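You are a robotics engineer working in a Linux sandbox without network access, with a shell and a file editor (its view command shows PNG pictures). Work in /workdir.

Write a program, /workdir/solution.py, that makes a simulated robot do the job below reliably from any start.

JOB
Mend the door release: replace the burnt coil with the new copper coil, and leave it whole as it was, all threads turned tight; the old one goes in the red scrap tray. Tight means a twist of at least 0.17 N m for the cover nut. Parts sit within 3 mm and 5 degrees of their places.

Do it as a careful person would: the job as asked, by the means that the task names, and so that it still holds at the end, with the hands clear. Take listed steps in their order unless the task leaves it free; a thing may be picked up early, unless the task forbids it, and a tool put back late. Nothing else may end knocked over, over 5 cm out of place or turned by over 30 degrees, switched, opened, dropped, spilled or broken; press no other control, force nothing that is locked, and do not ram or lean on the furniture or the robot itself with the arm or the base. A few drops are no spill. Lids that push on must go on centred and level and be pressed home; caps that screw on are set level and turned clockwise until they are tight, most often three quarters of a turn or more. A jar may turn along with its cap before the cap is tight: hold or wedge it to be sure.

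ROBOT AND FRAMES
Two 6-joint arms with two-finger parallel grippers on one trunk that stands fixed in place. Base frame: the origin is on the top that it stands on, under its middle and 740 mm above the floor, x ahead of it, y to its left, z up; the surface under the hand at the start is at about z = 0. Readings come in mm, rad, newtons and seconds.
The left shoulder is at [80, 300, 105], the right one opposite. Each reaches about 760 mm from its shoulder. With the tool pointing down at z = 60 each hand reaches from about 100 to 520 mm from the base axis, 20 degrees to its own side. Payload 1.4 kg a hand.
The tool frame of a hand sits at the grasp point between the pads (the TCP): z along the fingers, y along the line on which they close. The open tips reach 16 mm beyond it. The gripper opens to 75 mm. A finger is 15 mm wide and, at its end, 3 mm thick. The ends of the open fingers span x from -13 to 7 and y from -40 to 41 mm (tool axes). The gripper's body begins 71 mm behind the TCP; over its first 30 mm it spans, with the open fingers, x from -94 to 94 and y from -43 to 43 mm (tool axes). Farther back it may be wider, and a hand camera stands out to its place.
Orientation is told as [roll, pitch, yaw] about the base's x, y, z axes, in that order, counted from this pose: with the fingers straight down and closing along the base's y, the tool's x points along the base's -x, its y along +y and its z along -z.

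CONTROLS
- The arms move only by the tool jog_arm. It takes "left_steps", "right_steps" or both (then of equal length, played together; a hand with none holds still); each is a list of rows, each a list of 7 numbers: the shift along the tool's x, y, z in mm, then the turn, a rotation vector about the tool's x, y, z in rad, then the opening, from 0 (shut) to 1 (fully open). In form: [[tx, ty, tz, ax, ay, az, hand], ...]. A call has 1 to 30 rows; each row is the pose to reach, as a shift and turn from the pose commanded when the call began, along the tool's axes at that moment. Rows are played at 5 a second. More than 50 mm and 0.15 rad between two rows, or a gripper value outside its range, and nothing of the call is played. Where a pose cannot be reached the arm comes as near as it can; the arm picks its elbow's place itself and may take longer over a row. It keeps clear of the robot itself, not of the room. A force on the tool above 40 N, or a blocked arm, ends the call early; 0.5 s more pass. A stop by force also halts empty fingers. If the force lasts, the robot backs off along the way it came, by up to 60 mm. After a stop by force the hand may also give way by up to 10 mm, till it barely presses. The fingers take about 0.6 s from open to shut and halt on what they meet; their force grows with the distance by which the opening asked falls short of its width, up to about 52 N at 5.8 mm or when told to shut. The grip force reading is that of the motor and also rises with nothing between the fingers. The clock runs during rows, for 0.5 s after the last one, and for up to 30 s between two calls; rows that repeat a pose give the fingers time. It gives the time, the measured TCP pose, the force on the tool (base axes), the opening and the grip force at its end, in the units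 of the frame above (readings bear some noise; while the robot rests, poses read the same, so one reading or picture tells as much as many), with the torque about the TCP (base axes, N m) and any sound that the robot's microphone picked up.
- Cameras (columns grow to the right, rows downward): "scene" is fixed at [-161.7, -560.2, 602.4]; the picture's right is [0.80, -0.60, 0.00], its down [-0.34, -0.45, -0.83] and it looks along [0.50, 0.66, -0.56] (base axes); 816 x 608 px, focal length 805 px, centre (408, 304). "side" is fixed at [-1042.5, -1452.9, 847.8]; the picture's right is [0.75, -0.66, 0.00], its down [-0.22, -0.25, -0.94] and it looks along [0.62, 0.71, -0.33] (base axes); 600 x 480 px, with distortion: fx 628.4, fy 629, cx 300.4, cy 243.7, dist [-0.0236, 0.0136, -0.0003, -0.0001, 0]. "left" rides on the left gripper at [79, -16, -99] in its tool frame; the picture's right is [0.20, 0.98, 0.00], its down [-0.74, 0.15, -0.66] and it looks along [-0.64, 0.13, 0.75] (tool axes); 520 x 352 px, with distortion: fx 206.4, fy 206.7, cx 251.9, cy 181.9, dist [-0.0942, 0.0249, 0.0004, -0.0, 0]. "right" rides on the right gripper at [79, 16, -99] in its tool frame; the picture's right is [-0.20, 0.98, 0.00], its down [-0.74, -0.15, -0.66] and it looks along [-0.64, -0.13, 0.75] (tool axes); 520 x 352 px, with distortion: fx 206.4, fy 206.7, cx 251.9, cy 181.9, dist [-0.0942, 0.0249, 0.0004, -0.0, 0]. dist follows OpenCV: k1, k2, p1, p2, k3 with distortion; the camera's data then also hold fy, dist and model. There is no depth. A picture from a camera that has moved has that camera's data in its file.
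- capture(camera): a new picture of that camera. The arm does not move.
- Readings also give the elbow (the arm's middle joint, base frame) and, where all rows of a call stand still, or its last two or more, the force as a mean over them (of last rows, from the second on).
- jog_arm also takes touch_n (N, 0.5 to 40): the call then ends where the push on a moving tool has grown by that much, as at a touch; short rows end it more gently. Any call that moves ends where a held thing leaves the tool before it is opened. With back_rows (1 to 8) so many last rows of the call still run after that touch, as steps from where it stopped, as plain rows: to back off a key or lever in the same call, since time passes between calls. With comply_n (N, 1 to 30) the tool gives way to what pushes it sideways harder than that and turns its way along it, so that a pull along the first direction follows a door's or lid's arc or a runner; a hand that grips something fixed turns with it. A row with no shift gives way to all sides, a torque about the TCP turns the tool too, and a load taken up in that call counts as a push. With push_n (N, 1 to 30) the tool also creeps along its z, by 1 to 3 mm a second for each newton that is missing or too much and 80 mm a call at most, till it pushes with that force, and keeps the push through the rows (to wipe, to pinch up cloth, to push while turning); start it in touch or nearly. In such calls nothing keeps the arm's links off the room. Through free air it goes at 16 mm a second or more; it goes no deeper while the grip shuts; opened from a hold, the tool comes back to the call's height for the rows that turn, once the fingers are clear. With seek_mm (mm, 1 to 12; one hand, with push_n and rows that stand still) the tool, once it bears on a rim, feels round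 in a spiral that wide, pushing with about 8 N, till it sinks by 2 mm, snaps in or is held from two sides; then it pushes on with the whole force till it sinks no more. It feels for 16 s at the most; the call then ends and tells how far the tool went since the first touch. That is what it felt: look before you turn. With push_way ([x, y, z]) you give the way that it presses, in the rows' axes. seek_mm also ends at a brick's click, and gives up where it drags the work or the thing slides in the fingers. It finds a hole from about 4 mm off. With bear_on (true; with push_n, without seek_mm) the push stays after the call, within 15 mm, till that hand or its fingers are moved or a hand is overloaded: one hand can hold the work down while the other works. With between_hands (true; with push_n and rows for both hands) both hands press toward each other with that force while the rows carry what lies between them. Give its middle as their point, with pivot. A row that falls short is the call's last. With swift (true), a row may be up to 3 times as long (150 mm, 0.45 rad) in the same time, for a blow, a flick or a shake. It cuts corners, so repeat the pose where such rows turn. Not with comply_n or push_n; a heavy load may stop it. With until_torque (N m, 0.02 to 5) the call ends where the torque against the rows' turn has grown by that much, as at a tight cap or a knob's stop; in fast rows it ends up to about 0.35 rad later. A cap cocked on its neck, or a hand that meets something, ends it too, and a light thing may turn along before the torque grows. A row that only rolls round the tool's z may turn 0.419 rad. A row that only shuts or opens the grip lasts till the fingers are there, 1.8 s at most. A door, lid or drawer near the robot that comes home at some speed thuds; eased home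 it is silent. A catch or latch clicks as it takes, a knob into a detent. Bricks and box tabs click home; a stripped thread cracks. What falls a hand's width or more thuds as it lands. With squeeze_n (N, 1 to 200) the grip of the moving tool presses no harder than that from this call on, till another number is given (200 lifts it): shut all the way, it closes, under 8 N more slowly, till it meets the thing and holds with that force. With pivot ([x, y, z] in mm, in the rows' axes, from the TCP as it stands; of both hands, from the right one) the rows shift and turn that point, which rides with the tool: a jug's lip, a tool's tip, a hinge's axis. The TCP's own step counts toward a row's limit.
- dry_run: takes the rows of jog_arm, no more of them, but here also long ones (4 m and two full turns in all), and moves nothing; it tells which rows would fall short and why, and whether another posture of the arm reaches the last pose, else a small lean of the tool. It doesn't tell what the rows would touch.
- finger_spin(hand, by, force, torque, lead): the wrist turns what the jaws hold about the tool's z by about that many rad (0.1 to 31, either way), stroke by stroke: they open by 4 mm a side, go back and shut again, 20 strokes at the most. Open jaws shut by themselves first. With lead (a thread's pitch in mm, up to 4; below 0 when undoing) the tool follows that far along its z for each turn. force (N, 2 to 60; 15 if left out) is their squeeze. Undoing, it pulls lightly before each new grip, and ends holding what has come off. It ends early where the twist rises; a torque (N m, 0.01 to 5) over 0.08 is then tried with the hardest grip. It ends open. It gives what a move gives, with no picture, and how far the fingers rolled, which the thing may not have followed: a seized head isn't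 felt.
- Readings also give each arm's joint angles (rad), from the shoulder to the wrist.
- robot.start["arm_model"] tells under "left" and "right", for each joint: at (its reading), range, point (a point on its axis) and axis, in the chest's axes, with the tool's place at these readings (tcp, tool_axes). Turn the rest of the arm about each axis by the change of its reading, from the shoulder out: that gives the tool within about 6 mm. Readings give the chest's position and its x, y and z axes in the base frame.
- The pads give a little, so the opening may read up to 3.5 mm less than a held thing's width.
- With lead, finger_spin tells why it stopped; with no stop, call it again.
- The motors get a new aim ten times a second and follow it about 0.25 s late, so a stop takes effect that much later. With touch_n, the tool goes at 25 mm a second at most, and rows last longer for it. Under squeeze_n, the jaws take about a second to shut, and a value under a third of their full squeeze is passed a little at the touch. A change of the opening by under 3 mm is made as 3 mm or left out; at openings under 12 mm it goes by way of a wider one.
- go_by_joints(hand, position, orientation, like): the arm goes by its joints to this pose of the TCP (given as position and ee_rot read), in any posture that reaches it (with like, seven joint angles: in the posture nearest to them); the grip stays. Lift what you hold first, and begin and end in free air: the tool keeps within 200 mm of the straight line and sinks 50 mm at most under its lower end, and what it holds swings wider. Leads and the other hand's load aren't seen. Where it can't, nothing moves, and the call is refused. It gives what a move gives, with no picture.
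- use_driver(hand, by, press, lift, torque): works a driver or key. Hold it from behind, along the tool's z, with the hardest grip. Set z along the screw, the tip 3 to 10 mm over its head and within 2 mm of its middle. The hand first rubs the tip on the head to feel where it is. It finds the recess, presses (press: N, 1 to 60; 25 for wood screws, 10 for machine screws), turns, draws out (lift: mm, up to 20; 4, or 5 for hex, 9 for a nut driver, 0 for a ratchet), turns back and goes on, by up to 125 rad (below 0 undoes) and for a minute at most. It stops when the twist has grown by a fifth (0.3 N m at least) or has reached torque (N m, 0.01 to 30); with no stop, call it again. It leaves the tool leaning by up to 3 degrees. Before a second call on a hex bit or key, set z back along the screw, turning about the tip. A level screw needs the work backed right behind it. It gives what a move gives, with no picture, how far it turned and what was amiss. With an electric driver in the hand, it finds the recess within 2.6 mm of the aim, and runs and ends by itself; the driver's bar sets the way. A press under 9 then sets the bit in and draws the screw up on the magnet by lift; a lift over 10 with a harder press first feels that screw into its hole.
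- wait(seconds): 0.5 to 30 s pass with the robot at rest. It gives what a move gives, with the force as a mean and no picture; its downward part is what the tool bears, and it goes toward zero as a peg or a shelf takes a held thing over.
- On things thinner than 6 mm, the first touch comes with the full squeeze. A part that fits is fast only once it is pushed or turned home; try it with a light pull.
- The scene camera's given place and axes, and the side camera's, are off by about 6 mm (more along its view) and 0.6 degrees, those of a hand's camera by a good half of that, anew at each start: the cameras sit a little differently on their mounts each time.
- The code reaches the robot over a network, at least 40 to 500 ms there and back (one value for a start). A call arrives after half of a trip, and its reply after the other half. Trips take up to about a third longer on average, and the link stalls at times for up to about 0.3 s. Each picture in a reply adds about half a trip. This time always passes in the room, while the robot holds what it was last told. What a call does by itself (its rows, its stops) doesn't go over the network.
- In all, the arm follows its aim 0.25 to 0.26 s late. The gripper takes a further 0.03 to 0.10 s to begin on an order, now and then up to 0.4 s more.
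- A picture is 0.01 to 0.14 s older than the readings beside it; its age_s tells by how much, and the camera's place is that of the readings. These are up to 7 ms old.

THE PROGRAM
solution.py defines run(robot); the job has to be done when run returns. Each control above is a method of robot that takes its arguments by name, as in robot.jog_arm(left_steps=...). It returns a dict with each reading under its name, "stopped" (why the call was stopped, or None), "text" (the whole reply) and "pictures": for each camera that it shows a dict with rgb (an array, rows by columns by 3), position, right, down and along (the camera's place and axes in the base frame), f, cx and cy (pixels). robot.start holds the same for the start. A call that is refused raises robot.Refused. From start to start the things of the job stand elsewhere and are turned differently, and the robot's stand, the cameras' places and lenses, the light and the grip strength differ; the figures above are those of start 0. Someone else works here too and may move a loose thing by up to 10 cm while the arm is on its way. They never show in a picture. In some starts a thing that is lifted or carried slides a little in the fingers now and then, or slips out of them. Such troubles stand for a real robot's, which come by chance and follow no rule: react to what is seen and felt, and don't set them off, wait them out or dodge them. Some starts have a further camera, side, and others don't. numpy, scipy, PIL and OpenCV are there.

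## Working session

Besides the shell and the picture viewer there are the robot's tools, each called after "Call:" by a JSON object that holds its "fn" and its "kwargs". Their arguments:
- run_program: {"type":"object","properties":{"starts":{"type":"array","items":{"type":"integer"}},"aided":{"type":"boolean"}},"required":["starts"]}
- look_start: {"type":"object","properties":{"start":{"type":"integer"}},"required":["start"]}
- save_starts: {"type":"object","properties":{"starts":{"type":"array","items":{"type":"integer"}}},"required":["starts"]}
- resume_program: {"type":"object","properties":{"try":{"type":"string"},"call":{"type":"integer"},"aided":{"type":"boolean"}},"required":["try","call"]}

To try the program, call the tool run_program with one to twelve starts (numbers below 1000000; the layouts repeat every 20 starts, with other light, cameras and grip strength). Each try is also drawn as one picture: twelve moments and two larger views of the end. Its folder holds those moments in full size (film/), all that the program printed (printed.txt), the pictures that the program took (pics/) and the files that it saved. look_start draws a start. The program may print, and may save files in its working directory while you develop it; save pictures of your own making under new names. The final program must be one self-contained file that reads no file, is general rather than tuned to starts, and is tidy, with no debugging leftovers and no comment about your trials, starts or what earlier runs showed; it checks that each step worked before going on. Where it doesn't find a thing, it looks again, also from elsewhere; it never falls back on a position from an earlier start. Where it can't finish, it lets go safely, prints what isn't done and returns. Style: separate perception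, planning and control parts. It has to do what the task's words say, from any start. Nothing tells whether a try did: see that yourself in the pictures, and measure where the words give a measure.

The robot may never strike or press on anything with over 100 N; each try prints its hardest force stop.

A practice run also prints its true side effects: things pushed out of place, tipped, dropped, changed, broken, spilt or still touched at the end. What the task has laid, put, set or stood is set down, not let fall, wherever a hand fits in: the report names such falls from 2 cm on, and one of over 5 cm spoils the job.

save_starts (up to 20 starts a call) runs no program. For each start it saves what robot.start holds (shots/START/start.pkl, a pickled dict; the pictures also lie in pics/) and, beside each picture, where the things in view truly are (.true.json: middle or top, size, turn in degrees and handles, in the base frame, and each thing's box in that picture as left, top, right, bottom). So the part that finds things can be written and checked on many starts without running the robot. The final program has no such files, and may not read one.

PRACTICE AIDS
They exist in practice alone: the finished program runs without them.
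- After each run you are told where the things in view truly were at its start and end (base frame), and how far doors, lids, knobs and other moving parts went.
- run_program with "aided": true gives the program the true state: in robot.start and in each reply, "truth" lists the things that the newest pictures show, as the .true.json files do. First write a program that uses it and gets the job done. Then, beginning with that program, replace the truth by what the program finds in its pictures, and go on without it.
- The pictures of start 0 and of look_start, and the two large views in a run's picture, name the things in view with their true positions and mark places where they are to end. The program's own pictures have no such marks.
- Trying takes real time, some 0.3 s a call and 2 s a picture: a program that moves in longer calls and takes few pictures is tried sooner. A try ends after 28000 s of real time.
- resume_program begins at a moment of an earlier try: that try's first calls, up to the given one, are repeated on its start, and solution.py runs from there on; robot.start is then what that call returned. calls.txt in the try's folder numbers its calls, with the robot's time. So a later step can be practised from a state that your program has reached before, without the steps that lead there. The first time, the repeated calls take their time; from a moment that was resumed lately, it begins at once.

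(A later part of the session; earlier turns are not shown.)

View /workdir/dev/a.png

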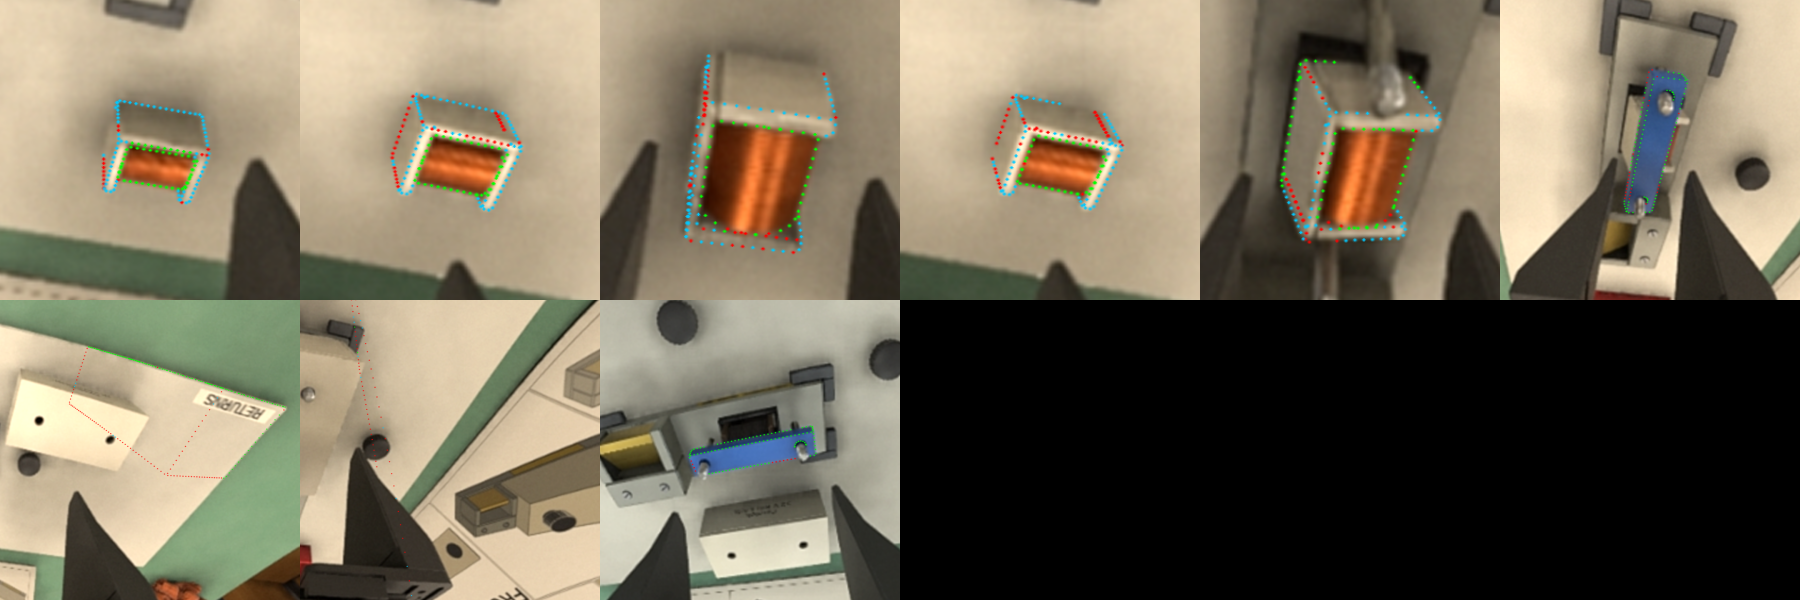

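```bash
cd /workdir; ls; wc -l src/*; cat src/1_geometry.py src/2_things.py
```

```text
build.sh
dev
pics
runs
shots
solution.py
src
start0
  117 src/1_geometry.py
  262 src/2_things.py
  530 src/3_perception.py
  313 src/4_planning.py
  176 src/5_control.py
  439 src/6_job.py
 1837 total
"""Mend the door release: take it apart, swap the burnt coil for the new one, put it together.

Lengths are in mm, angles in rad, and poses are 4 x 4 matrices in these frames:
  bench: on the table under the middle of the release's cover, z up, the latch housing at -y;
  part:  at the middle of a part's underside, z up, x along its length;
  hand:  at the grasp point, z up the fingers, x away from the camera, the jaws closing along y.

The arms' readings are degrees off, so each hand is guided by its own camera: the edges of models
of the things are fitted to its pictures, which tells where the hand and the things truly are.
"""
import copy
import itertools

import cv2
import numpy as np


class Setback(Exception):
    """A step went wrong in a way that another attempt may mend."""


class Unfinished(Exception):
    """The job cannot go on."""


# ------------------------------------------------------------------------------------------------
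# Geometry
# ------------------------------------------------------------------------------------------------

TOOL_SIGNS = np.array([-1.0, 1.0, -1.0])  # The tool's axes in the hand frame.


def rotation(vector):
    return cv2.Rodrigues(np.array(vector, float))[0]


def rotation_vector(axes):
    return cv2.Rodrigues(np.array(axes, float))[0].ravel()


def nearest_rotation(axes):
    u, _, v = np.linalg.svd(axes)
    return u @ v


def pose(position, axes):
    result = np.eye(4)
    result[:3, :3], result[:3, 3] = axes, position
    return result


def level(x=0.0, y=0.0, z=0.0, yaw=0.0):
    return pose([x, y, z], rotation([0, 0, yaw]))


def raised(frame, height):
    return level(z=height) @ frame


def inverse(frame):
    return pose(-frame[:3, :3].T @ frame[:3, 3], frame[:3, :3].T)


def transform(frame, points):
    return np.asarray(points) @ frame[:3, :3].T + frame[:3, 3]


def twist(motion):
    """The pose given by a shift and a rotation vector."""
    return pose(motion[:3], rotation(motion[3:]))


def untwist(frame):
    return np.r_[frame[:3, 3], rotation_vector(frame[:3, :3])]


def adjoint(frame):
    """Carries a small twist from the axes of `frame` to those it is given in."""
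    axes = frame[:3, :3]
    return np.block([[axes, np.cross(frame[:3, 3], axes.T).T], [np.zeros((3, 3)), axes]])


def heading(frame):
    return np.arctan2(frame[1, 0] - frame[0, 1], frame[0, 0] + frame[1, 1])


def tilt(frame):
    return np.arccos(np.clip(frame[2, 2], -1, 1))


def wrap(angle):
    return (angle + np.pi) % (2 * np.pi) - np.pi


def variance(*deviations):
    return np.diag(np.square(np.array(deviations, float)))


def in_axes(frame, covariance):
    """The covariance of a twist, told along the axes of `frame`."""
    turn = np.kron(np.eye(2), frame[:3, :3].T)
    return turn @ covariance @ turn.T


def matrix_root(covariance):
    values, vectors = np.linalg.eigh(covariance)
    return vectors * np.sqrt(np.maximum(values, 0))


def grid(xs, ys):
    return np.array(list(itertools.product(xs, ys)), float)


def spaced(low, high, step):
    return np.linspace(low, high, int(np.ceil((high - low) / step)) + 1)


# ------------------------------------------------------------------------------------------------
# Models of the things
# ------------------------------------------------------------------------------------------------

GREEN, BOARD, CREAM, WHITE = (70, 115, 85), (200, 195, 180), (205, 196, 172), (215, 208, 195)
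SLATE, STEEL, BLACK, BROWN = (62, 62, 70), (140, 140, 132), (52, 50, 50), (62, 42, 30)
GOLD, COPPER, BLUE, RED = (215, 160, 50), (170, 75, 28), (55, 95, 180), (160, 35, 35)

BOARD_TOP, BOARD_X, BOARD_Y = 8.0, (-115.0, 153.8), (-360.0, 339.2)
TRAY_FLOOR = 4.0
STUD_Y, STUD_TOP, PITCH = 32.0, 72.0, 1.0
LENGTHWISE = -np.pi / 2
UPRIGHT, ON_SIDE, ON_END, UPSIDE_DOWN = (0, 0, 0), (np.pi / 2, 0, 0), (0, np.pi / 2, 0), (np.pi, 0, 0)


class Solid:
    """A convex body between a lower and an upper outline, with points along its edges.

    `trust` weighs its edges in a fit; below zero, it also voids the edges that border on it.
    """

    def __init__(self, lower, upper, z0, z1, colour, frame=None, smooth=False, step=2.5, trust=1.0):
        frame = np.eye(4) if frame is None else frame
        count = len(lower)
        low = np.c_[np.array(lower, float), np.full(count, z0)]
        high = np.c_[np.array(upper, float), np.full(count, z1)]
        sides = np.cross(np.roll(low, -1, 0) - low, high - low)
        sides /= np.linalg.norm(sides, axis=1)[:, None]
        self.normals = np.vstack([sides, [0, 0, 1], [0, 0, -1]]) @ frame[:3, :3].T
        self.offsets = np.r_[(sides * low).sum(1), z1, -z0] + self.normals @ frame[:3, 3]
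        low, high = transform(frame, low), transform(frame, high)
        self.corners = np.vstack([low, high])
        self.middle = self.corners.mean(0)
        self.radius = np.linalg.norm(self.corners - self.middle, axis=1).max()
        self.colour, self.trust = np.array(colour, float), trust

        rows = []
        for i in range(count if trust > 0 else 0):
            following = (i + 1) % count
            for a, b, other_face, rounded in ((high[i], high[following], count, False),
                                              (low[i], low[following], count + 1, False),
                                              (low[i], high[i], (i - 1) % count, smooth)):
                length = np.linalg.norm(b - a)
                n = max(1, round(length / step))
                rows += [np.r_[a + (b - a) * (k + 0.5) / n, (b - a) / n, i, other_face, rounded]
                         for k in range(n)]
        rows = np.reshape(rows, (-1, 9))
        self.points, self.strides = rows[:, :3], rows[:, 3:6]
        self.faces, self.rounded = rows[:, 6:8].astype(int), rows[:, 8] > 0

    def moved(self, frame):
        other = copy.copy(self)
        other.normals, other.strides = self.normals @ frame[:3, :3].T, self.strides @ frame[:3, :3].T
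        other.offsets = self.offsets + other.normals @ frame[:3, 3]
        other.points, other.corners, other.middle = (
            transform(frame, points) for points in (self.points, self.corners, self.middle))
        return other

    def edges_facing(self, eye):
        front = (self.normals @ eye > self.offsets)[self.faces]
        return np.where(self.rounded, front[:, 0] ^ front[:, 1], front[:, 0] | front[:, 1])

    def hit(self, eye, rays):
        """The distance along each ray to the solid, and the face that it meets."""
        slope = rays @ self.normals.T
        reach = (self.offsets - self.normals @ eye) / np.where(slope == 0, 1e-12, slope)
        entering = np.where(slope < 0, reach, -np.inf)
        near, far = entering.max(1), np.where(slope >= 0, reach, np.inf).min(1)
        return np.where((near < far) & (near > 0), near, np.inf), entering.argmax(1)


def rectangle(xs, ys):
    (x0, x1), (y0, y1) = sorted(xs), sorted(ys)
    return [[x0, y0], [x1, y0], [x1, y1], [x0, y1]]


def box(xs, ys, zs, colour, **options):
    return Solid(rectangle(xs, ys), rectangle(xs, ys), *zs, colour, **options)


def cylinder(x, y, radius, zs, colour, sides=24, **options):
    angles = np.arange(sides) * 2 * np.pi / sides
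    radius *= 2 / (1 + np.cos(np.pi / sides))
    outline = np.c_[x + radius * np.cos(angles), y + radius * np.sin(angles)]
    return Solid(outline, outline, *zs, colour, smooth=True, **options)


def bench_solids():
    """The mat, the board, the jig and the release's body in it."""
    solids = [box((-175, 180), (-420, 400), (-5, 0), GREEN, trust=0),
              box(BOARD_X, BOARD_Y, (0, BOARD_TOP), BOARD, step=6, trust=0.7),
              box((-26.9, 26.9), (-115, 55.3), (8, 20), STEEL, trust=0.6),
              box((-26.8, 5.8), (-115.3, -107), (20, 47.4), STEEL, trust=0.6),
              box((-26.8, 5.8), (-63.8, -56.3), (20, 47.4), STEEL, trust=0.6),
              box((5.8, 26.9), (-115.3, -56.2), (20, 47), STEEL, trust=0.6),
              box((-25, 5.8), (-107, -63.8), (20, 44), GOLD, trust=-1)]
    for s in (-1, 1):
        solids += [box((27.3 * s, 35.6 * s), (-123.9, -94.1), (8, 15), SLATE),
                   box((27.3 * s, 35.6 * s), (33.8, 63.8), (8, 15), SLATE),
                   box((11.2 * s, 27.3 * s), (-123.9, -115.5), (8, 15), SLATE),
                   box((11.2 * s, 27.3 * s), (55.5, 63.8), (8, 15), SLATE),
                   box((13.6 * s, 16.55 * s), (-21.55, 21.55), (20, 27), BLACK),
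                   box((-13.6, 13.6), (18.6 * s, 21.55 * s), (20, 27), BLACK),
                   box((-6, 6), (7 * s, 13 * s), (20, 20.1), GOLD, step=1.5),
                   cylinder(0, STUD_Y * s, 3, (20, STUD_TOP), STEEL, sides=10, trust=-1)]
    return solids


def holes(radius, top):
    return [cylinder(s * STUD_Y, 0, radius, (top - 1, top + 0.02), (25, 25, 30), sides=16)
            for s in (-1, 1)]


def coil_solids(winding, bobbin):
    along_x = pose([0, 0, 14.2], rotation([0, np.pi / 2, 0]))
    return [cylinder(0, 0, 12.9, (-14.2, 14.2), winding, frame=along_x),
            box((-14.2, 14.2), (-12.9, 12.9), (0, 2), bobbin),
            *(box((14.2 * s, 18.15 * s), (-12.9, 12.9), (0, 27), bobbin) for s in (-1, 1))]


def tray_solids():
    solids = [box((-53, 53), (-48, 48), (0, TRAY_FLOOR), RED, trust=0)]
    for s in (-1, 1):
        solids += [box((-55, 55), (48 * s, 50 * s), (0, 26.5), RED, step=4),
                   box((53 * s, 55 * s), (-48, 48), (0, 26.5), RED, step=4)]
    return solids


# Sections of a finger from its tip up: height, extent along x, inner and outer face along y.
FINGER = np.array([[-16.0, -4.8, 5.4, 0.25, 2.32],
                   [-11.1, -6.3, 9.6, -0.05, 3.03],
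                   [5.5, -5.5, 24.2, 0.38, 5.37],
                   [45.0, -7.2, 58.8, 2.71, 19.28]])


def gripper_solids(opening, swell=0.0, trust=1.0):
    solids = [box((-40, 94), (-90, 90), (66, 110), BLACK, trust=-1)]
    for s in (-1, 1):
        sections = [rectangle((x0 - swell, x1 + swell),
                              (s * (opening / 2 + inner - swell), s * (opening / 2 + outer + swell)))
                    for _, x0, x1, inner, outer in FINGER]
        for i, share in enumerate((1, 1, 0.5)):
            solids.append(Solid(sections[i], sections[i + 1], FINGER[i, 0] - swell,
                                FINGER[i + 1, 0], BLACK, step=1.5, trust=trust * share))
        solids.append(box((-10, 80), (s * (opening / 2 - 1), s * (opening / 2 + 30)), (40, 75),
                          BLACK, trust=-1))
    return solids


class Part:
    """A loose thing: its shape, how to handle it, and where it is believed to be.

    `rests` are the ways it can lie, `grip` is the height of the grasp point, and `catch` how far
    above its seat it stands when it misses the studs or the pocket. `pose` is in the bench frame,
    or in the hand frame while `holder` has it.
    """

    def __init__(self, name, solids, rests=(UPRIGHT,), grip=0.0, squeeze=28, seat=None, catch=0.0,
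                 hover=None, turns=(0.0,), is_round=False):
        self.name, self.solids, self.rests = name, solids, rests
        self.grip, self.squeeze = grip, squeeze
        self.seat, self.catch, self.turns, self.is_round = seat, catch, turns, is_round
        self.hover = catch + 3.5 if hover is None else hover
        self.extent = np.ptp(np.vstack([solid.corners for solid in solids]), axis=0)
        self.middle = np.array([0, 0, self.extent[2] / 2])
        footprint = grid(*(spaced(-half, half, 9) for half in self.extent[:2] / 2))
        self.outline = np.vstack([np.c_[footprint, np.full(len(footprint), height)]
                                  for height in (0, self.extent[2])])
        self.pose, self.cov, self.drift = None, None, None
        self.place, self.holder = 'unknown', None

    @property
    def centre(self):
        return transform(self.pose, self.middle)

    def width(self, grip):
        """Its width between the jaws of a hand at `grip` in its own frame."""
        return self.extent[np.abs(grip[:3, 1]).argmax()]

    def attitudes(self, rests):
        """Its poses, at all headings, when it rests at the origin in one of these ways."""
        frames = []
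        for rest in rests:
            axes = rotation(rest)
            spans, flat = np.abs(axes) @ self.extent, abs(axes[2, 2]) > 0.5
            yaws = spaced(0, np.pi if flat else 2 * np.pi, 12 / np.hypot(*spans[:2]))[1:]
            frames += [level(z=spans[2] / 2, yaw=yaw) @ pose(-axes @ self.middle, axes)
                       for yaw in ([0.0] if flat and self.is_round else yaws)]
        return frames

    def looseness(self, free):
        """The covariance of its points being a mm off, either sliding on its foot or `free`."""
        levers = np.sqrt(self.extent @ self.extent - self.extent ** 2) / 2
        turns = np.array([free, free, not self.is_round]) / levers
        about_middle = adjoint(level(*self.middle))
        return about_middle @ variance(1, 1, free, *turns) @ about_middle.T

    def same_way_round(self, frame):
        """A pose of it or the one half a turn round that looks alike, whichever is nearer its last."""
        last = frame if self.pose is None else self.pose
        return frame if last[:3, 0] @ frame[:3, 0] >= 0 else frame @ level(yaw=np.pi)

    def believe(self, place, frame, cov, drift, holder=None):
        """Sets where it is, how well that is known, and how much that loosens between looks."""
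        self.place, self.pose, self.cov, self.drift, self.holder = place, frame, cov, drift, holder

    def lay(self, frame, doubt=1.5, flat=True):
        """Notes it as lying loose, either `flat` on its foot or any way."""
        if flat:
            frame = level(*frame[:3, 3], heading(frame))
        looseness = self.looseness(not flat)
        self.believe('loose', frame, looseness * doubt ** 2, looseness * 0.1)

    def lose(self, frame):
        self.believe('unknown', frame, None, None)

    def mount(self, height=0.0):
        rise = 0.5 if self.is_round else 0.0
        self.believe('mounted', raised(self.seat, height), variance(0.4, 0.4, rise, 0, 0, 0.004),
                     variance(0.03, 0.03, rise, 0, 0, 0))


class World:
    """All the things of the job."""

    def __init__(self):
        def seat(height, y=0.0):
            return level(0, y, height, LENGTHWISE)

        def nut(y):
            solids = [cylinder(0, 0, 11.8, (5.3, 14.5), BLACK), cylinder(0, 0, 7.4, (0, 5.3), BLACK)]
            return Part('cover nut', solids, (UPRIGHT, ON_SIDE, UPSIDE_DOWN), 19.5, 200, seat(62, y),
                        10, turns=(0.0, np.pi / 2, np.pi), is_round=True)

        def coil(name, winding, bobbin, rests):
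            return Part(name, coil_solids(winding, bobbin), rests, 28, seat=seat(20), catch=7.5,
                        turns=(0.0, np.pi))

        any_way = (UPRIGHT, ON_SIDE, ON_END, UPSIDE_DOWN)
        self.bench = bench_solids()
        self.nuts = [nut(STUD_Y), nut(-STUD_Y)]
        self.cover = Part('cover', [box((-54, 54), (-27, 27), (0, 42), CREAM)] + holes(3.8, 42),
                          any_way, 32, seat=seat(20), catch=14, hover=31)
        self.bar = Part('retainer bar', [box((-41, 41), (-8, 8), (0, 9), BLUE)] + holes(3.6, 9),
                        (UPRIGHT, ON_SIDE), 18.5, seat=seat(48), catch=24)
        self.burnt = coil('burnt coil', (40, 36, 34), BROWN, (UPRIGHT, ON_END))
        self.coil = coil('new coil', COPPER, WHITE, any_way)
        self.tray = Part('scrap tray', tray_solids())
        self.parts = self.nuts + [self.cover, self.bar, self.burnt, self.coil, self.tray]
        for part in self.nuts + [self.cover, self.bar, self.burnt]:
            part.mount()

    def standing(self, *besides):
        """The parts whose place on the bench is known."""
        return [part for part in self.parts if part.place in ('mounted', 'loose') and part not in besides]

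    def held(self):
        return [part for part in self.parts if part.place == 'held']

    def in_tray(self, part):
        return part.place == self.tray.place == 'loose' and bool(
            (np.abs(transform(inverse(self.tray.pose), part.centre)) < (44, 39, 26)).all())
```

```bash
cd /workdir; cat src/3_perception.py
```

```text
# ------------------------------------------------------------------------------------------------
# Perception
# ------------------------------------------------------------------------------------------------

POOR_FIT, GOOD_FIT, SURE_FIT = 0.25, 0.45, 0.55
SLIDE = variance(6, 0.3, 6, 0.01, 0.15, 0.01)
SAMPLES = np.random.default_rng(0).standard_normal((900, 6))


class Picture:
    """A hand camera's picture with its lens model."""

    def __init__(self, shot):
        self.rgb = np.asarray(shot['rgb'], np.float32)
        self.size = np.array(self.rgb.shape[1::-1])
        self.focal = np.array([shot['f'], shot.get('fy', shot['f'])])
        self.centre = np.array([shot['cx'], shot['cy']]) - 0.5
        self.distortion = np.array(shot.get('dist', np.zeros(5)), float)
        self._gradients = {}

    def pixels(self, points):
        flat = points[..., :2] / np.maximum(points[..., 2:], 1e-3)
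        x, y = flat[..., :1], flat[..., 1:]
        r2 = np.minimum(x * x + y * y, 9)
        k1, k2, p1, p2, k3 = self.distortion
        skew = np.concatenate([2 * p1 * x * y + p2 * (r2 + 2 * x * x),
                               2 * p2 * x * y + p1 * (r2 + 2 * y * y)], -1)
        return (flat * (1 + r2 * (k1 + r2 * (k2 + r2 * k3))) + skew) * self.focal + self.centre

    def shows(self, points):
        pixels = self.pixels(points)
        return (points[..., 2] > 15) & ((pixels > 3) & (pixels < self.size - 4)).all(-1)

    def flow(self, frame, points):
        """How the pixels of points move with a small twist of their frame (n x 2 x 6)."""
        seen = transform(frame, points)
        pixels = self.pixels(seen)
        shift = np.stack([self.pixels(seen + 0.05 * axis) - pixels for axis in frame[:3, :3].T], -1)
        return np.concatenate([shift, np.cross(points[:, None], shift)], -1) / 0.05

    def rays(self, pixels):
        flat = cv2.undistortPoints(((pixels - self.centre) / self.focal)[:, None], np.eye(3),
                                   self.distortion)[:, 0]
        rays = np.c_[flat, np.ones(len(flat))]
        return rays / np.linalg.norm(rays, axis=1)[:, None]

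    def tones(self):
        """The logarithms of its colours, judged against its pale surfaces."""
        soft = cv2.GaussianBlur(self.rgb, (0, 0), 0.8) + 8
        light = soft.mean(2)
        pale = (soft.max(2) < 1.45 * soft.min(2)) & (light > np.percentile(light, 60))
        return np.log(soft / (np.median(soft[pale], 0) if pale.any() else np.array(BOARD, float)))

    def colours(self, pixels):
        pixels = pixels.astype(np.float32)
        return cv2.remap(self.rgb, pixels[..., 0], pixels[..., 1], cv2.INTER_LINEAR,
                         borderMode=cv2.BORDER_REPLICATE)

    def gradients(self, pixels, blur):
        """The relative gradients of the three colours along both picture axes."""
        if blur not in self._gradients:
            soft = cv2.GaussianBlur(self.rgb, (0, 0), blur)
            both = np.dstack([cv2.Sobel(soft, cv2.CV_32F, 1, 0), cv2.Sobel(soft, cv2.CV_32F, 0, 1)])
            both *= 2.5 * blur / 8 / (soft.mean(2, keepdims=True) + 10)
            both[[0, -1]], both[:, [0, -1]] = 0, 0
            self._gradients[blur] = both
        index = np.clip(np.rint(pixels), 0, self.size - 1).astype(int)
        return self._gradients[blur][index[..., 1], index[..., 0]]


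class Layer:
    """Solids as a picture should show them, at `pose` in the camera's frame.

    `cov` is how far they may be off by themselves; if they ride with the camera, its own error
    does not move them.
    """

    def __init__(self, solids, expected, cov=None, rides=False):
        self.solids, self.expected, self.pose, self.rides = solids, expected, expected, rides
        self.cov = np.zeros((6, 6)) if cov is None else cov
        self.offset, self.fitted_cov = np.zeros(6), self.cov
        self.edges, self.found, self.sought = None, 0.0, 0.0

    def shift(self, camera):
        base = self.expected if self.rides else twist(camera) @ self.expected
        self.pose = base @ twist(self.offset)

    @property
    def quality(self):
        """The share of its edges that were found in the picture."""
        return self.found / (self.sought + 3)


def cast(layers, rays, up):
    """Depth, shaded colour, trust and a label of the first face on each ray."""
    count = len(rays)
    depth, colour = np.full(count, np.inf), np.zeros((count, 3))
    trust, label = np.full(count, -1.0), np.zeros((count, 3))
    for layer in layers:
        axes = layer.pose[:3, :3]
        eye, local = -axes.T @ layer.pose[:3, 3], rays @ axes
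        for solid in layer.solids:
            toward = solid.middle - eye
            along = local @ toward
            near = np.flatnonzero((toward @ toward - along ** 2 < solid.radius ** 2)
                                  & (along > -solid.radius))
            if len(near):
                distance, face = solid.hit(eye, local[near])
                first = distance < depth[near]
                near, normals = near[first], solid.normals[face[first]] @ axes.T
                depth[near], trust[near], label[near] = distance[first], solid.trust, normals
                colour[near] = solid.colour * (0.68 + 0.32 * np.clip(normals @ up, -0.5, 1))[:, None]
    return depth, colour, trust, label


class Edges:
    """The points on a layer's edges that should be visible, and the contrast expected there.

    Between two pale faces, the light decides which is the brighter, so either way counts.
    """

    def __init__(self, picture, layer, layers, up):
        frame = layer.pose
        eye = inverse(frame)[:3, 3]
        facing = [(solid, solid.edges_facing(eye)) for solid in layer.solids]
        points = np.vstack([solid.points[chosen] for solid, chosen in facing])
        strides = np.vstack([solid.strides[chosen] for solid, chosen in facing]) @ frame[:3, :3].T
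        trust = np.concatenate([np.full(chosen.sum(), solid.trust) for solid, chosen in facing])
        inside = picture.shows(transform(frame, points))
        points, strides, trust = points[inside], strides[inside], trust[inside]

        seen = transform(frame, points)
        pixels, distance = picture.pixels(seen), np.linalg.norm(seen, axis=1)
        rays = seen / distance[:, None]
        aside = np.cross(rays, strides)
        aside /= np.linalg.norm(aside, axis=1)[:, None] + 1e-9
        along = (picture.pixels(seen + 0.1 * strides) - pixels) * 10
        length = np.linalg.norm(along, axis=1) + 1e-9
        along /= length[:, None]

        probe = aside * 1.3 / picture.focal[0]
        hits = cast(layers, np.vstack([rays, rays + probe, rays - probe]), up)
        depth, colour, borders, label = (np.split(values, 3) for values in hits)
        step = (colour[1] - colour[2]) / ((colour[1] + colour[2]).mean(1, keepdims=True) / 2 + 10)
        contrast = np.linalg.norm(step, axis=1) / np.sqrt(3)
        parted = ((np.abs(label[1] - label[2]).sum(1) > 0.8)
                  | (np.abs(1 / depth[1] - 1 / depth[2]) * distance ** 2 > 6))
        pale = parted & (np.minimum(colour[1].min(1), colour[2].min(1)) > 105) & (trust == 1)
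        step[pale], contrast[pale] = 1, 0.2
        keep = ((depth[0] > distance - 0.7) & (borders[1] >= 0) & (borders[2] >= 0)
                & (contrast > 0.18))

        self.points, self.pixels, self.along = points[keep], pixels[keep], along[keep]
        self.across = np.c_[-self.along[:, 1], self.along[:, 0]]
        self.mix = step[keep] / np.abs(step[keep]).sum(1, keepdims=True)
        self.contrast, self.pale = contrast[keep], pale[keep]
        self.weight = (np.minimum(1, length / 3) * trust * np.clip(contrast / 0.6, 0.4, 1))[keep]

    def __len__(self):
        return len(self.points)

    def score(self, picture, pixels, blur, chosen=slice(None)):
        """How much edge the picture holds at each of several placements of the points."""
        gradients = picture.gradients(pixels, blur)
        mix = self.mix[chosen, None]
        across, along = (np.einsum('hnk,nk->hn', gradients,
                                   (way[chosen, :, None] * mix).reshape(-1, 6).astype(np.float32))
                         for way in (self.across, self.along))
        strength = np.where(self.pale[chosen], np.abs(across), across) - np.abs(along)
        return np.clip(strength / (0.6 * self.contrast[chosen]), 0, 1) @ self.weight[chosen]

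    def match(self, picture, reach):
        """The three best edges in the picture across each point: their offsets and strengths."""
        steps = np.arange(-reach - 1.5, reach + 1.51, 0.5)
        line = self.pixels[:, None] + steps[:, None] * self.across[:, None]
        profile = sum(picture.colours(line + k * self.along[:, None]) for k in (-1, 0, 1)) / 3
        signal, light = (profile * self.mix[:, None]).sum(2), profile.mean(2)
        slope = signal[:, 3:] - signal[:, :-3]
        slope[self.pale] = np.abs(slope[self.pale])
        strength = slope / ((light[:, 3:] + light[:, :-3]) / 2 + 10) / self.contrast[:, None]
        is_peak = (slope[:, 1:-1] >= slope[:, :-2]) & (slope[:, 1:-1] > slope[:, 2:])
        peaks = np.where(is_peak, strength[:, 1:-1], 0)
        best, rows = np.argsort(-peaks, 1)[:, :3], np.arange(len(self))[:, None]
        before, at, after = (slope[rows, best + k] for k in range(3))
        fine = np.clip(0.5 * (before - after) / np.minimum(before - 2 * at + after, -1e-6), -.5, .5)
        offsets = steps[best + 1] + 0.75 + 0.5 * fine
        return offsets, np.clip((peaks[rows, best] - 0.08) / 0.22, 0, 1)


def best_guess(picture, groups, cov):
    """Samples twists from `cov`, coarse to fine, for the one that lays edges best on the picture.

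    Each group is a set of edges with the flow of their pixels under the twist.
    """
    root, total = matrix_root(cov), sum(len(edges) for edges, _ in groups)
    if not total:
        return np.zeros(6)
    thin = slice(None, None, 1 + total // 260)
    groups = [(edges, flow[thin] @ root) for edges, flow in groups if len(edges)]
    spread = np.sqrt(np.median(np.concatenate([(flow ** 2).sum((1, 2)) for _, flow in groups])))
    best, scatter = np.zeros(6), np.eye(6) * 1.2
    for blur in [blur for blur in (4.0, 2.5, 1.5) if blur < spread]:
        trials = np.vstack([best, best + SAMPLES @ scatter.T])
        score = sum(edges.score(picture, edges.pixels[thin] + np.einsum('nik,hk->hni', flow, trials),
                                blur, thin) for edges, flow in groups)
        order = np.argsort(0.4 * (trials ** 2).sum(1) - score * thin.step)
        best = trials[order[0]]
        scatter = matrix_root(np.cov(trials[order[:25]].T) * 0.6)
    return root @ best


def align(picture, layers, up, camera_cov=None, screens=()):
    """Fits the camera's error and each layer's own to the picture's edges, all together.

    Returns the twist of the scene in the camera's frame and its covariance. `screens` are further
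    layers that only hide things or stand behind them.
    """
    camera_cov = np.zeros((6, 6)) if camera_cov is None else camera_cov
    roots = [matrix_root(camera_cov)] + [matrix_root(layer.cov) for layer in layers]
    state = np.zeros((len(roots), 6))

    def place():
        for layer, root, own in zip(layers, roots[1:], state[1:]):
            layer.offset = root @ own
            layer.shift(roots[0] @ state[0])

    def trace():
        place()
        for layer in layers:
            layer.edges = Edges(picture, layer, layers + list(screens), up)

    def guess(index, groups):
        cov = roots[index] @ roots[index].T
        state[index] = np.linalg.lstsq(roots[index], best_guess(picture, groups, cov), 1e-7)[0]

    if camera_cov.any():
        trace()
        guess(0, [(layer.edges, picture.flow(np.eye(4), transform(layer.pose, layer.edges.points)))
                  for layer in layers if not layer.rides])
    trace()
    for index, layer in enumerate(layers, 1):
        guess(index, [(layer.edges, picture.flow(layer.pose, layer.edges.points))])

    for reach in (4.0, 2.0):
        trace()
        matches = [layer.edges.match(picture, reach) if len(layer.edges) else None
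                   for layer in layers]
        for scale in np.geomspace(0.7 * reach, 0.2 * reach + 0.3, 4):
            normal, pull = np.eye(state.size), -state.ravel()
            for index, (layer, match) in enumerate(zip(layers, matches), 1):
                layer.found = layer.sought = 0.0
                if match is None:
                    continue
                edges, (offsets, strengths) = layer.edges, match
                moved = picture.pixels(transform(layer.pose, edges.points)) - edges.pixels
                misses = offsets - (moved * edges.across).sum(1)[:, None]
                belief = strengths / (1 + (misses / scale) ** 2) ** 2
                pick = np.arange(len(edges)), belief.argmax(1)
                miss, weight = misses[pick], belief[pick] * edges.weight / max(scale, 0.8) ** 2
                own = np.einsum('ni,nik->nk', edges.across, picture.flow(layer.pose, edges.points))
                shared = own @ adjoint(inverse(layer.pose)) * (not layer.rides)
                slopes = np.hstack([shared @ roots[0], own @ roots[index]])
                columns = np.r_[:6, 6 * index:6 * index + 6]
                normal[np.ix_(columns, columns)] += slopes.T @ (slopes * weight[:, None])
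                pull[columns] += slopes.T @ (weight * miss)
                layer.found = (strengths[pick] * (np.abs(miss) < 1)) @ edges.weight
                layer.sought = edges.weight.sum()
            state += np.linalg.solve(normal, pull).reshape(-1, 6)
            place()

    fitted = np.linalg.inv(normal)
    covs = [root @ fitted[6 * i:6 * i + 6, 6 * i:6 * i + 6] @ root.T for i, root in enumerate(roots)]
    for layer, cov in zip(layers, covs[1:]):
        layer.fitted_cov = cov
    return roots[0] @ state[0], covs[0]


def misfit(tones, colours):
    """From 0 to 1, how unlike these colours the tones of a picture are."""
    wanted = np.log((colours + 8) / np.add(BOARD, 8))
    error = tones - wanted
    hue, vividness = (np.linalg.norm(logs - logs.mean(-1, keepdims=True), axis=-1)
                      for logs in (error, wanted))
    excess = np.maximum(np.abs(error.mean(-1)) / 0.7, hue / (0.22 + 0.35 * vividness))
    return np.clip((excess - 0.6) / 0.8, 0, 1)


class View:
    """A picture in which a thing made of `solids` is sought; the first of them gives its colour.

    `ground` is the frame of its poses in the camera's, and `screens` are the layers of all else.
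    """

    SHIFTS = np.c_[grid(*[np.arange(-21, 22, 3.0)] * 2), np.zeros(225)]

    def __init__(self, picture, ground, solids, screens):
        self.picture, self.ground, self.solids, self.screens = picture, ground, solids, screens
        self.up, body, tones = ground[:3, 2], solids[0], picture.tones()
        self.mask = misfit(tones, 0.82 * body.colour) < 0.5
        self.core = body.middle + 0.6 * (body.corners[::1 + len(body.corners) // 12] - body.middle)
        pixels = grid(*(np.arange(1, size, 2) for size in picture.size))
        self.rays, self.tones = picture.rays(pixels), tones[1::2, 1::2].swapaxes(0, 1).reshape(-1, 3)
        self.depth, colours, _, _ = cast(screens, self.rays, self.up)
        self.unexplained = np.where(np.isfinite(self.depth), misfit(self.tones, colours), 0.3)

    def tint(self, frame, shifts):
        """The share of the thing's middle that has its colour, for each shift of it from `frame`."""
        points = transform(self.ground, transform(frame, self.core) + shifts[:, None])
        pixels = np.clip(np.rint(self.picture.pixels(points)), 0, self.picture.size - 1).astype(int)
        return (self.mask[pixels[..., 1], pixels[..., 0]] & self.picture.shows(points)).mean(1)

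    def gain(self, frame):
        """How much better the picture's colours are explained with the thing at `frame`."""
        seen = transform(self.ground @ frame, np.vstack([solid.corners for solid in self.solids]))
        seen /= np.linalg.norm(seen, axis=1)[:, None]
        toward = seen.mean(0)
        near = np.flatnonzero(self.rays @ toward > (seen @ toward).min())
        depth, colours, _, _ = cast([Layer(self.solids, self.ground @ frame)], self.rays[near], self.up)
        front = depth < self.depth[near]
        return (self.unexplained[near[front]] - misfit(self.tones[near[front]], colours[front])).sum() / 5

    def sweep(self, places, attitudes, count):
        """The best poses, by edges and colours, in one of `attitudes` near one of `places`."""
        results = []
        for place, attitude in itertools.product(places, attitudes):
            frame = level(*place) @ attitude
            shifts = self.SHIFTS[self.tint(frame, self.SHIFTS) > 0.3]
            if not len(shifts):
                continue
            layer = Layer(self.solids, self.ground @ frame)
            edges = Edges(self.picture, layer, [layer] + self.screens, self.up)
            if edges.weight.sum() < 5:
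                continue
            thin = slice(None, None, 1 + len(edges) // 120)
            points = transform(self.ground, transform(frame, edges.points[thin]) + shifts[:, None])
            score = edges.score(self.picture, self.picture.pixels(points), 1.5, thin)
            evidence = (score.max() - 0.35 * edges.weight[thin].sum()) * thin.step
            frame = level(*shifts[score.argmax()]) @ frame
            results.append((evidence + self.gain(frame), frame))
        return [frame for _, frame in sorted(results, key=lambda result: -result[0])[:count]]

    def fit(self, frame, cov):
        """Fits the thing near `frame`. Returns its pose and its layer."""
        layer = Layer(self.solids, self.ground @ frame, cov)
        align(self.picture, [layer], self.up, screens=self.screens)
        return frame @ twist(layer.offset), layer


class Sighting:
    """A part fitted to some views from a guess, with the evidence for it and the fit's quality."""

    def __init__(self, views, guess, looseness, doubts):
        for doubt in doubts:
            cov = looseness * doubt ** 2
            for view in views:
                guess, layer = view.fit(guess, cov)
                cov = 3 * layer.fitted_cov + 0.5 * looseness
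        frames, layers = zip(*(view.fit(guess, 0.6 * looseness) for view in views))
        gain = sum(view.gain(frame) for view, frame in zip(views, frames))
        self.pose = frames[0]
        self.evidence = gain + sum(layer.found - 0.4 * layer.sought for layer in layers)
        self.quality = np.mean([layer.quality for layer in layers])


def locate_upright(view, part, places):
    """The best sighting of a part that stands on its foot near one of `places`, or None."""
    sightings = [Sighting([view], frame, part.looseness(False), [2.5])
                 for frame in view.sweep(places, part.attitudes([UPRIGHT]), 4)]
    return max(sightings, key=lambda sighting: sighting.evidence, default=None)


def locate(views, part, places, guesses=()):
    """The best sighting of a part that lies in any way near one of `places`, or None."""
    def rank(sighting):
        return sighting.evidence - 0.03 * abs(sighting.evidence) * tilt(sighting.pose)

    looseness = part.looseness(True)
    guesses = [*guesses, *(frame for rest in part.rests
                           for frame in views[0].sweep(places, part.attitudes([rest]), 4))]
    sightings = [Sighting(views, frame, looseness, (6, 3)) for frame in guesses]
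    for number, sample in enumerate(SAMPLES[:24] if sightings else ()):
        leaders = sorted(sightings, key=rank)[-3:]
        guess = leaders[number % len(leaders)].pose @ twist(5 * matrix_root(looseness) @ sample)
        sightings.append(Sighting(views, guess, looseness, (5, 2.5)))
    return max(sightings, key=rank, default=None)


class Eye:
    """A hand's camera, and a Kalman filter on where that hand truly is.

    Its state is the steady error of each joint's reading, the play that changes as the joints
    move, and the error of the bench's pose in the robot's frame.
    """

    OFFSET = variance(0.012, 0.015, 0.02, 0.04, 0.04, 0.04)
    PLAY = variance(0.004, 0.004, 0.004, 0.005, 0.005, 0.005)
    BENCH = variance(15, 15, 2, 0.002, 0.002, 0.06)
    FIT = variance(0.15, 0.15, 0.15, 0.001, 0.001, 0.001)

    def __init__(self, chain, mount, q):
        self.chain, self.mount, self.last_q = chain, mount, q
        self.forget_bench()

    def forget_bench(self):
        self.bench, self.bench_found = np.eye(4), False
        self.offset, self.play = np.zeros(6), np.zeros(6)
        self.cov = np.kron(np.diag([1, 0, 0]), self.OFFSET) + np.kron(np.diag([0, 1, 0]), self.PLAY)
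        self.cov[12:, 12:] = self.BENCH

    def hand(self, q):
        """The hand's true pose on the bench at these joint readings."""
        return inverse(self.bench) @ self.chain.forward(q + self.offset + self.play)[0]

    def calibrate(self, picture, opening):
        """Finds the camera's place on the hand from the outline of the open fingers."""
        hand = inverse(self.mount)
        fingers = Layer(gripper_solids(opening), hand, rides=False)
        backdrop = [box((-900, 900), (-900, 900), (-61, -60), (255, 255, 255), trust=0),
                    box((199, 200), (-900, 900), (-900, 900), (255, 255, 255), trust=0)]
        align(picture, [fingers], hand[:3, 2], variance(3, 3, 3, 0.003, 0.003, 0.003),
              [Layer(backdrop, hand)])
        if fingers.quality > GOOD_FIT:
            self.mount = inverse(fingers.pose)
        return fingers.quality > GOOD_FIT

    def find_bench(self, picture, q, opening, world):
        """Finds the release with no earlier knowledge of where it stands."""
        ground = inverse(self.hand(q) @ self.mount)
        table = Layer([box((-900, 900), (-900, 900), (0, BOARD_TOP), BOARD, trust=0)], ground)
        release = [solid.moved(part.pose) for part in world.standing() if part.place == 'mounted'
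                   for solid in part.solids] + world.bench[2:]
        view = View(picture, ground, release, [table, self._gripper(opening)])
        places = np.c_[grid(np.arange(160, 470, 42), np.arange(-252, 260, 42)), np.zeros(104)]
        trials = []
        for bench in view.sweep(places, [level(yaw=yaw) for yaw in spaced(-0.28, 0.28, 0.07)], 5):
            self.bench = bench
            found, sought = self._support(self._fit(picture, q, opening, world, 1.0)[0])
            trials.append((found / (sought + 10), bench))
        support, self.bench = max(trials, key=lambda trial: trial[0], default=(0.0, self.bench))
        self.bench_found = support > GOOD_FIT and self.observe(picture, q, opening, world) is not None
        if not self.bench_found:
            self.forget_bench()
        return self.bench_found

    def observe(self, picture, q, opening, world):
        """Updates the hand and the parts in view. Returns the layer of each part, or None."""
        kept = 0.8 * np.exp(-np.abs(q - self.last_q) / 0.3)
        decay = np.r_[np.ones(6), kept, np.ones(6)]
        self.play, self.cov = self.play * kept, self.cov * np.outer(decay, decay)
        self.cov[6:12, 6:12] += self.PLAY * (1 - kept ** 2)
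        self.cov[:6, :6] += np.diag(4e-6 * np.abs(q - self.last_q) + 1e-8)
        self.last_q = q
        for doubt in (1.0, 3.0):
            layers, camera, cov = self._fit(picture, q, opening, world, doubt)
            found, sought = self._support(layers)
            if found >= GOOD_FIT * (sought - 10):
                break
        else:
            return None
        self.cov[6:12, 6:12] += self.PLAY * (doubt ** 2 - 1)
        self._absorb(q, layers['bench'].pose, cov + self.FIT)
        for part in world.held():
            layers[part] = self._recheck_held(picture, part, layers, opening)
        for part in world.standing() + world.held():
            if layers[part].quality > GOOD_FIT:
                part.pose = part.pose @ twist(layers[part].offset)
                part.cov = layers[part].fitted_cov
        return layers

    def view(self, picture, q, opening, world, part):
        """Makes ready to seek a part in a picture that has been observed."""
        ground = inverse(self.hand(q) @ self.mount)
        screens = [layer for other, layer in self._layers(ground, world).items() if other is not part]
        return View(picture, ground, part.solids, screens + [self._gripper(opening)])

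    def _gripper(self, opening):
        return Layer(gripper_solids(opening, swell=1.2, trust=-1), inverse(self.mount), rides=True)

    def _layers(self, ground, world):
        layers = {'bench': Layer(world.bench, ground)}
        for part in world.standing():
            layers[part] = Layer(part.solids, ground @ part.pose, part.cov + part.drift)
        for part in world.held():
            layers[part] = Layer(part.solids, inverse(self.mount) @ part.pose, part.cov + part.drift,
                                 rides=True)
        return layers

    def _fit(self, picture, q, opening, world, doubt):
        layers = self._layers(inverse(self.hand(q) @ self.mount), world)
        cov = self.cov.copy()
        cov[6:12, 6:12] += self.PLAY * (doubt ** 2 - 1)
        effect = self._effect(q)
        return (layers, *align(picture, list(layers.values()), layers['bench'].pose[:3, 2],
                               effect @ cov @ effect.T, [self._gripper(opening)]))

    @staticmethod
    def _support(layers):
        """The edges found and sought on the standing things, but for loose ones that have gone."""
        fixed = [layer for part, layer in layers.items() if part == 'bench'
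                 or part.place == 'mounted' or (not layer.rides and layer.quality > GOOD_FIT)]
        return sum(layer.found for layer in fixed), sum(layer.sought for layer in fixed)

    def _recheck_held(self, picture, part, layers, opening):
        """Fits a held part again as if it had slid, and keeps that fit if it is clearly better."""
        steady = layers[part]
        slid = Layer(part.solids, steady.expected, in_axes(part.pose, SLIDE), rides=True)
        screens = [layer for layer in layers.values() if layer is not steady]
        align(picture, [slid], layers['bench'].pose[:3, 2],
              screens=screens + [self._gripper(opening)])
        return slid if slid.quality > steady.quality + 0.12 else steady

    def _effect(self, q):
        """How the state's errors twist the scene in the camera's frame."""
        hand, jacobian = self.chain.forward(q + self.offset + self.play)
        local = np.kron(np.eye(2), hand[:3, :3].T) @ jacobian
        joints = -adjoint(inverse(self.mount)) @ local
        return np.hstack([joints, joints, adjoint(inverse(hand @ self.mount) @ self.bench)])

    def _absorb(self, q, ground, cov):
        """Moves the state so that the bench lies at `ground` in the camera's frame."""
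        effect = self._effect(q)
        expected = effect @ self.cov @ effect.T
        gain = self.cov @ effect.T @ np.linalg.inv(expected)
        for _ in range(3):
            change = gain @ untwist(ground @ self.hand(q) @ self.mount)
            self.offset, self.play = self.offset + change[:6], self.play + change[6:12]
            self.bench = self.bench @ twist(change[12:])
        self.cov = self.cov - gain @ (expected - cov) @ gain.T
```

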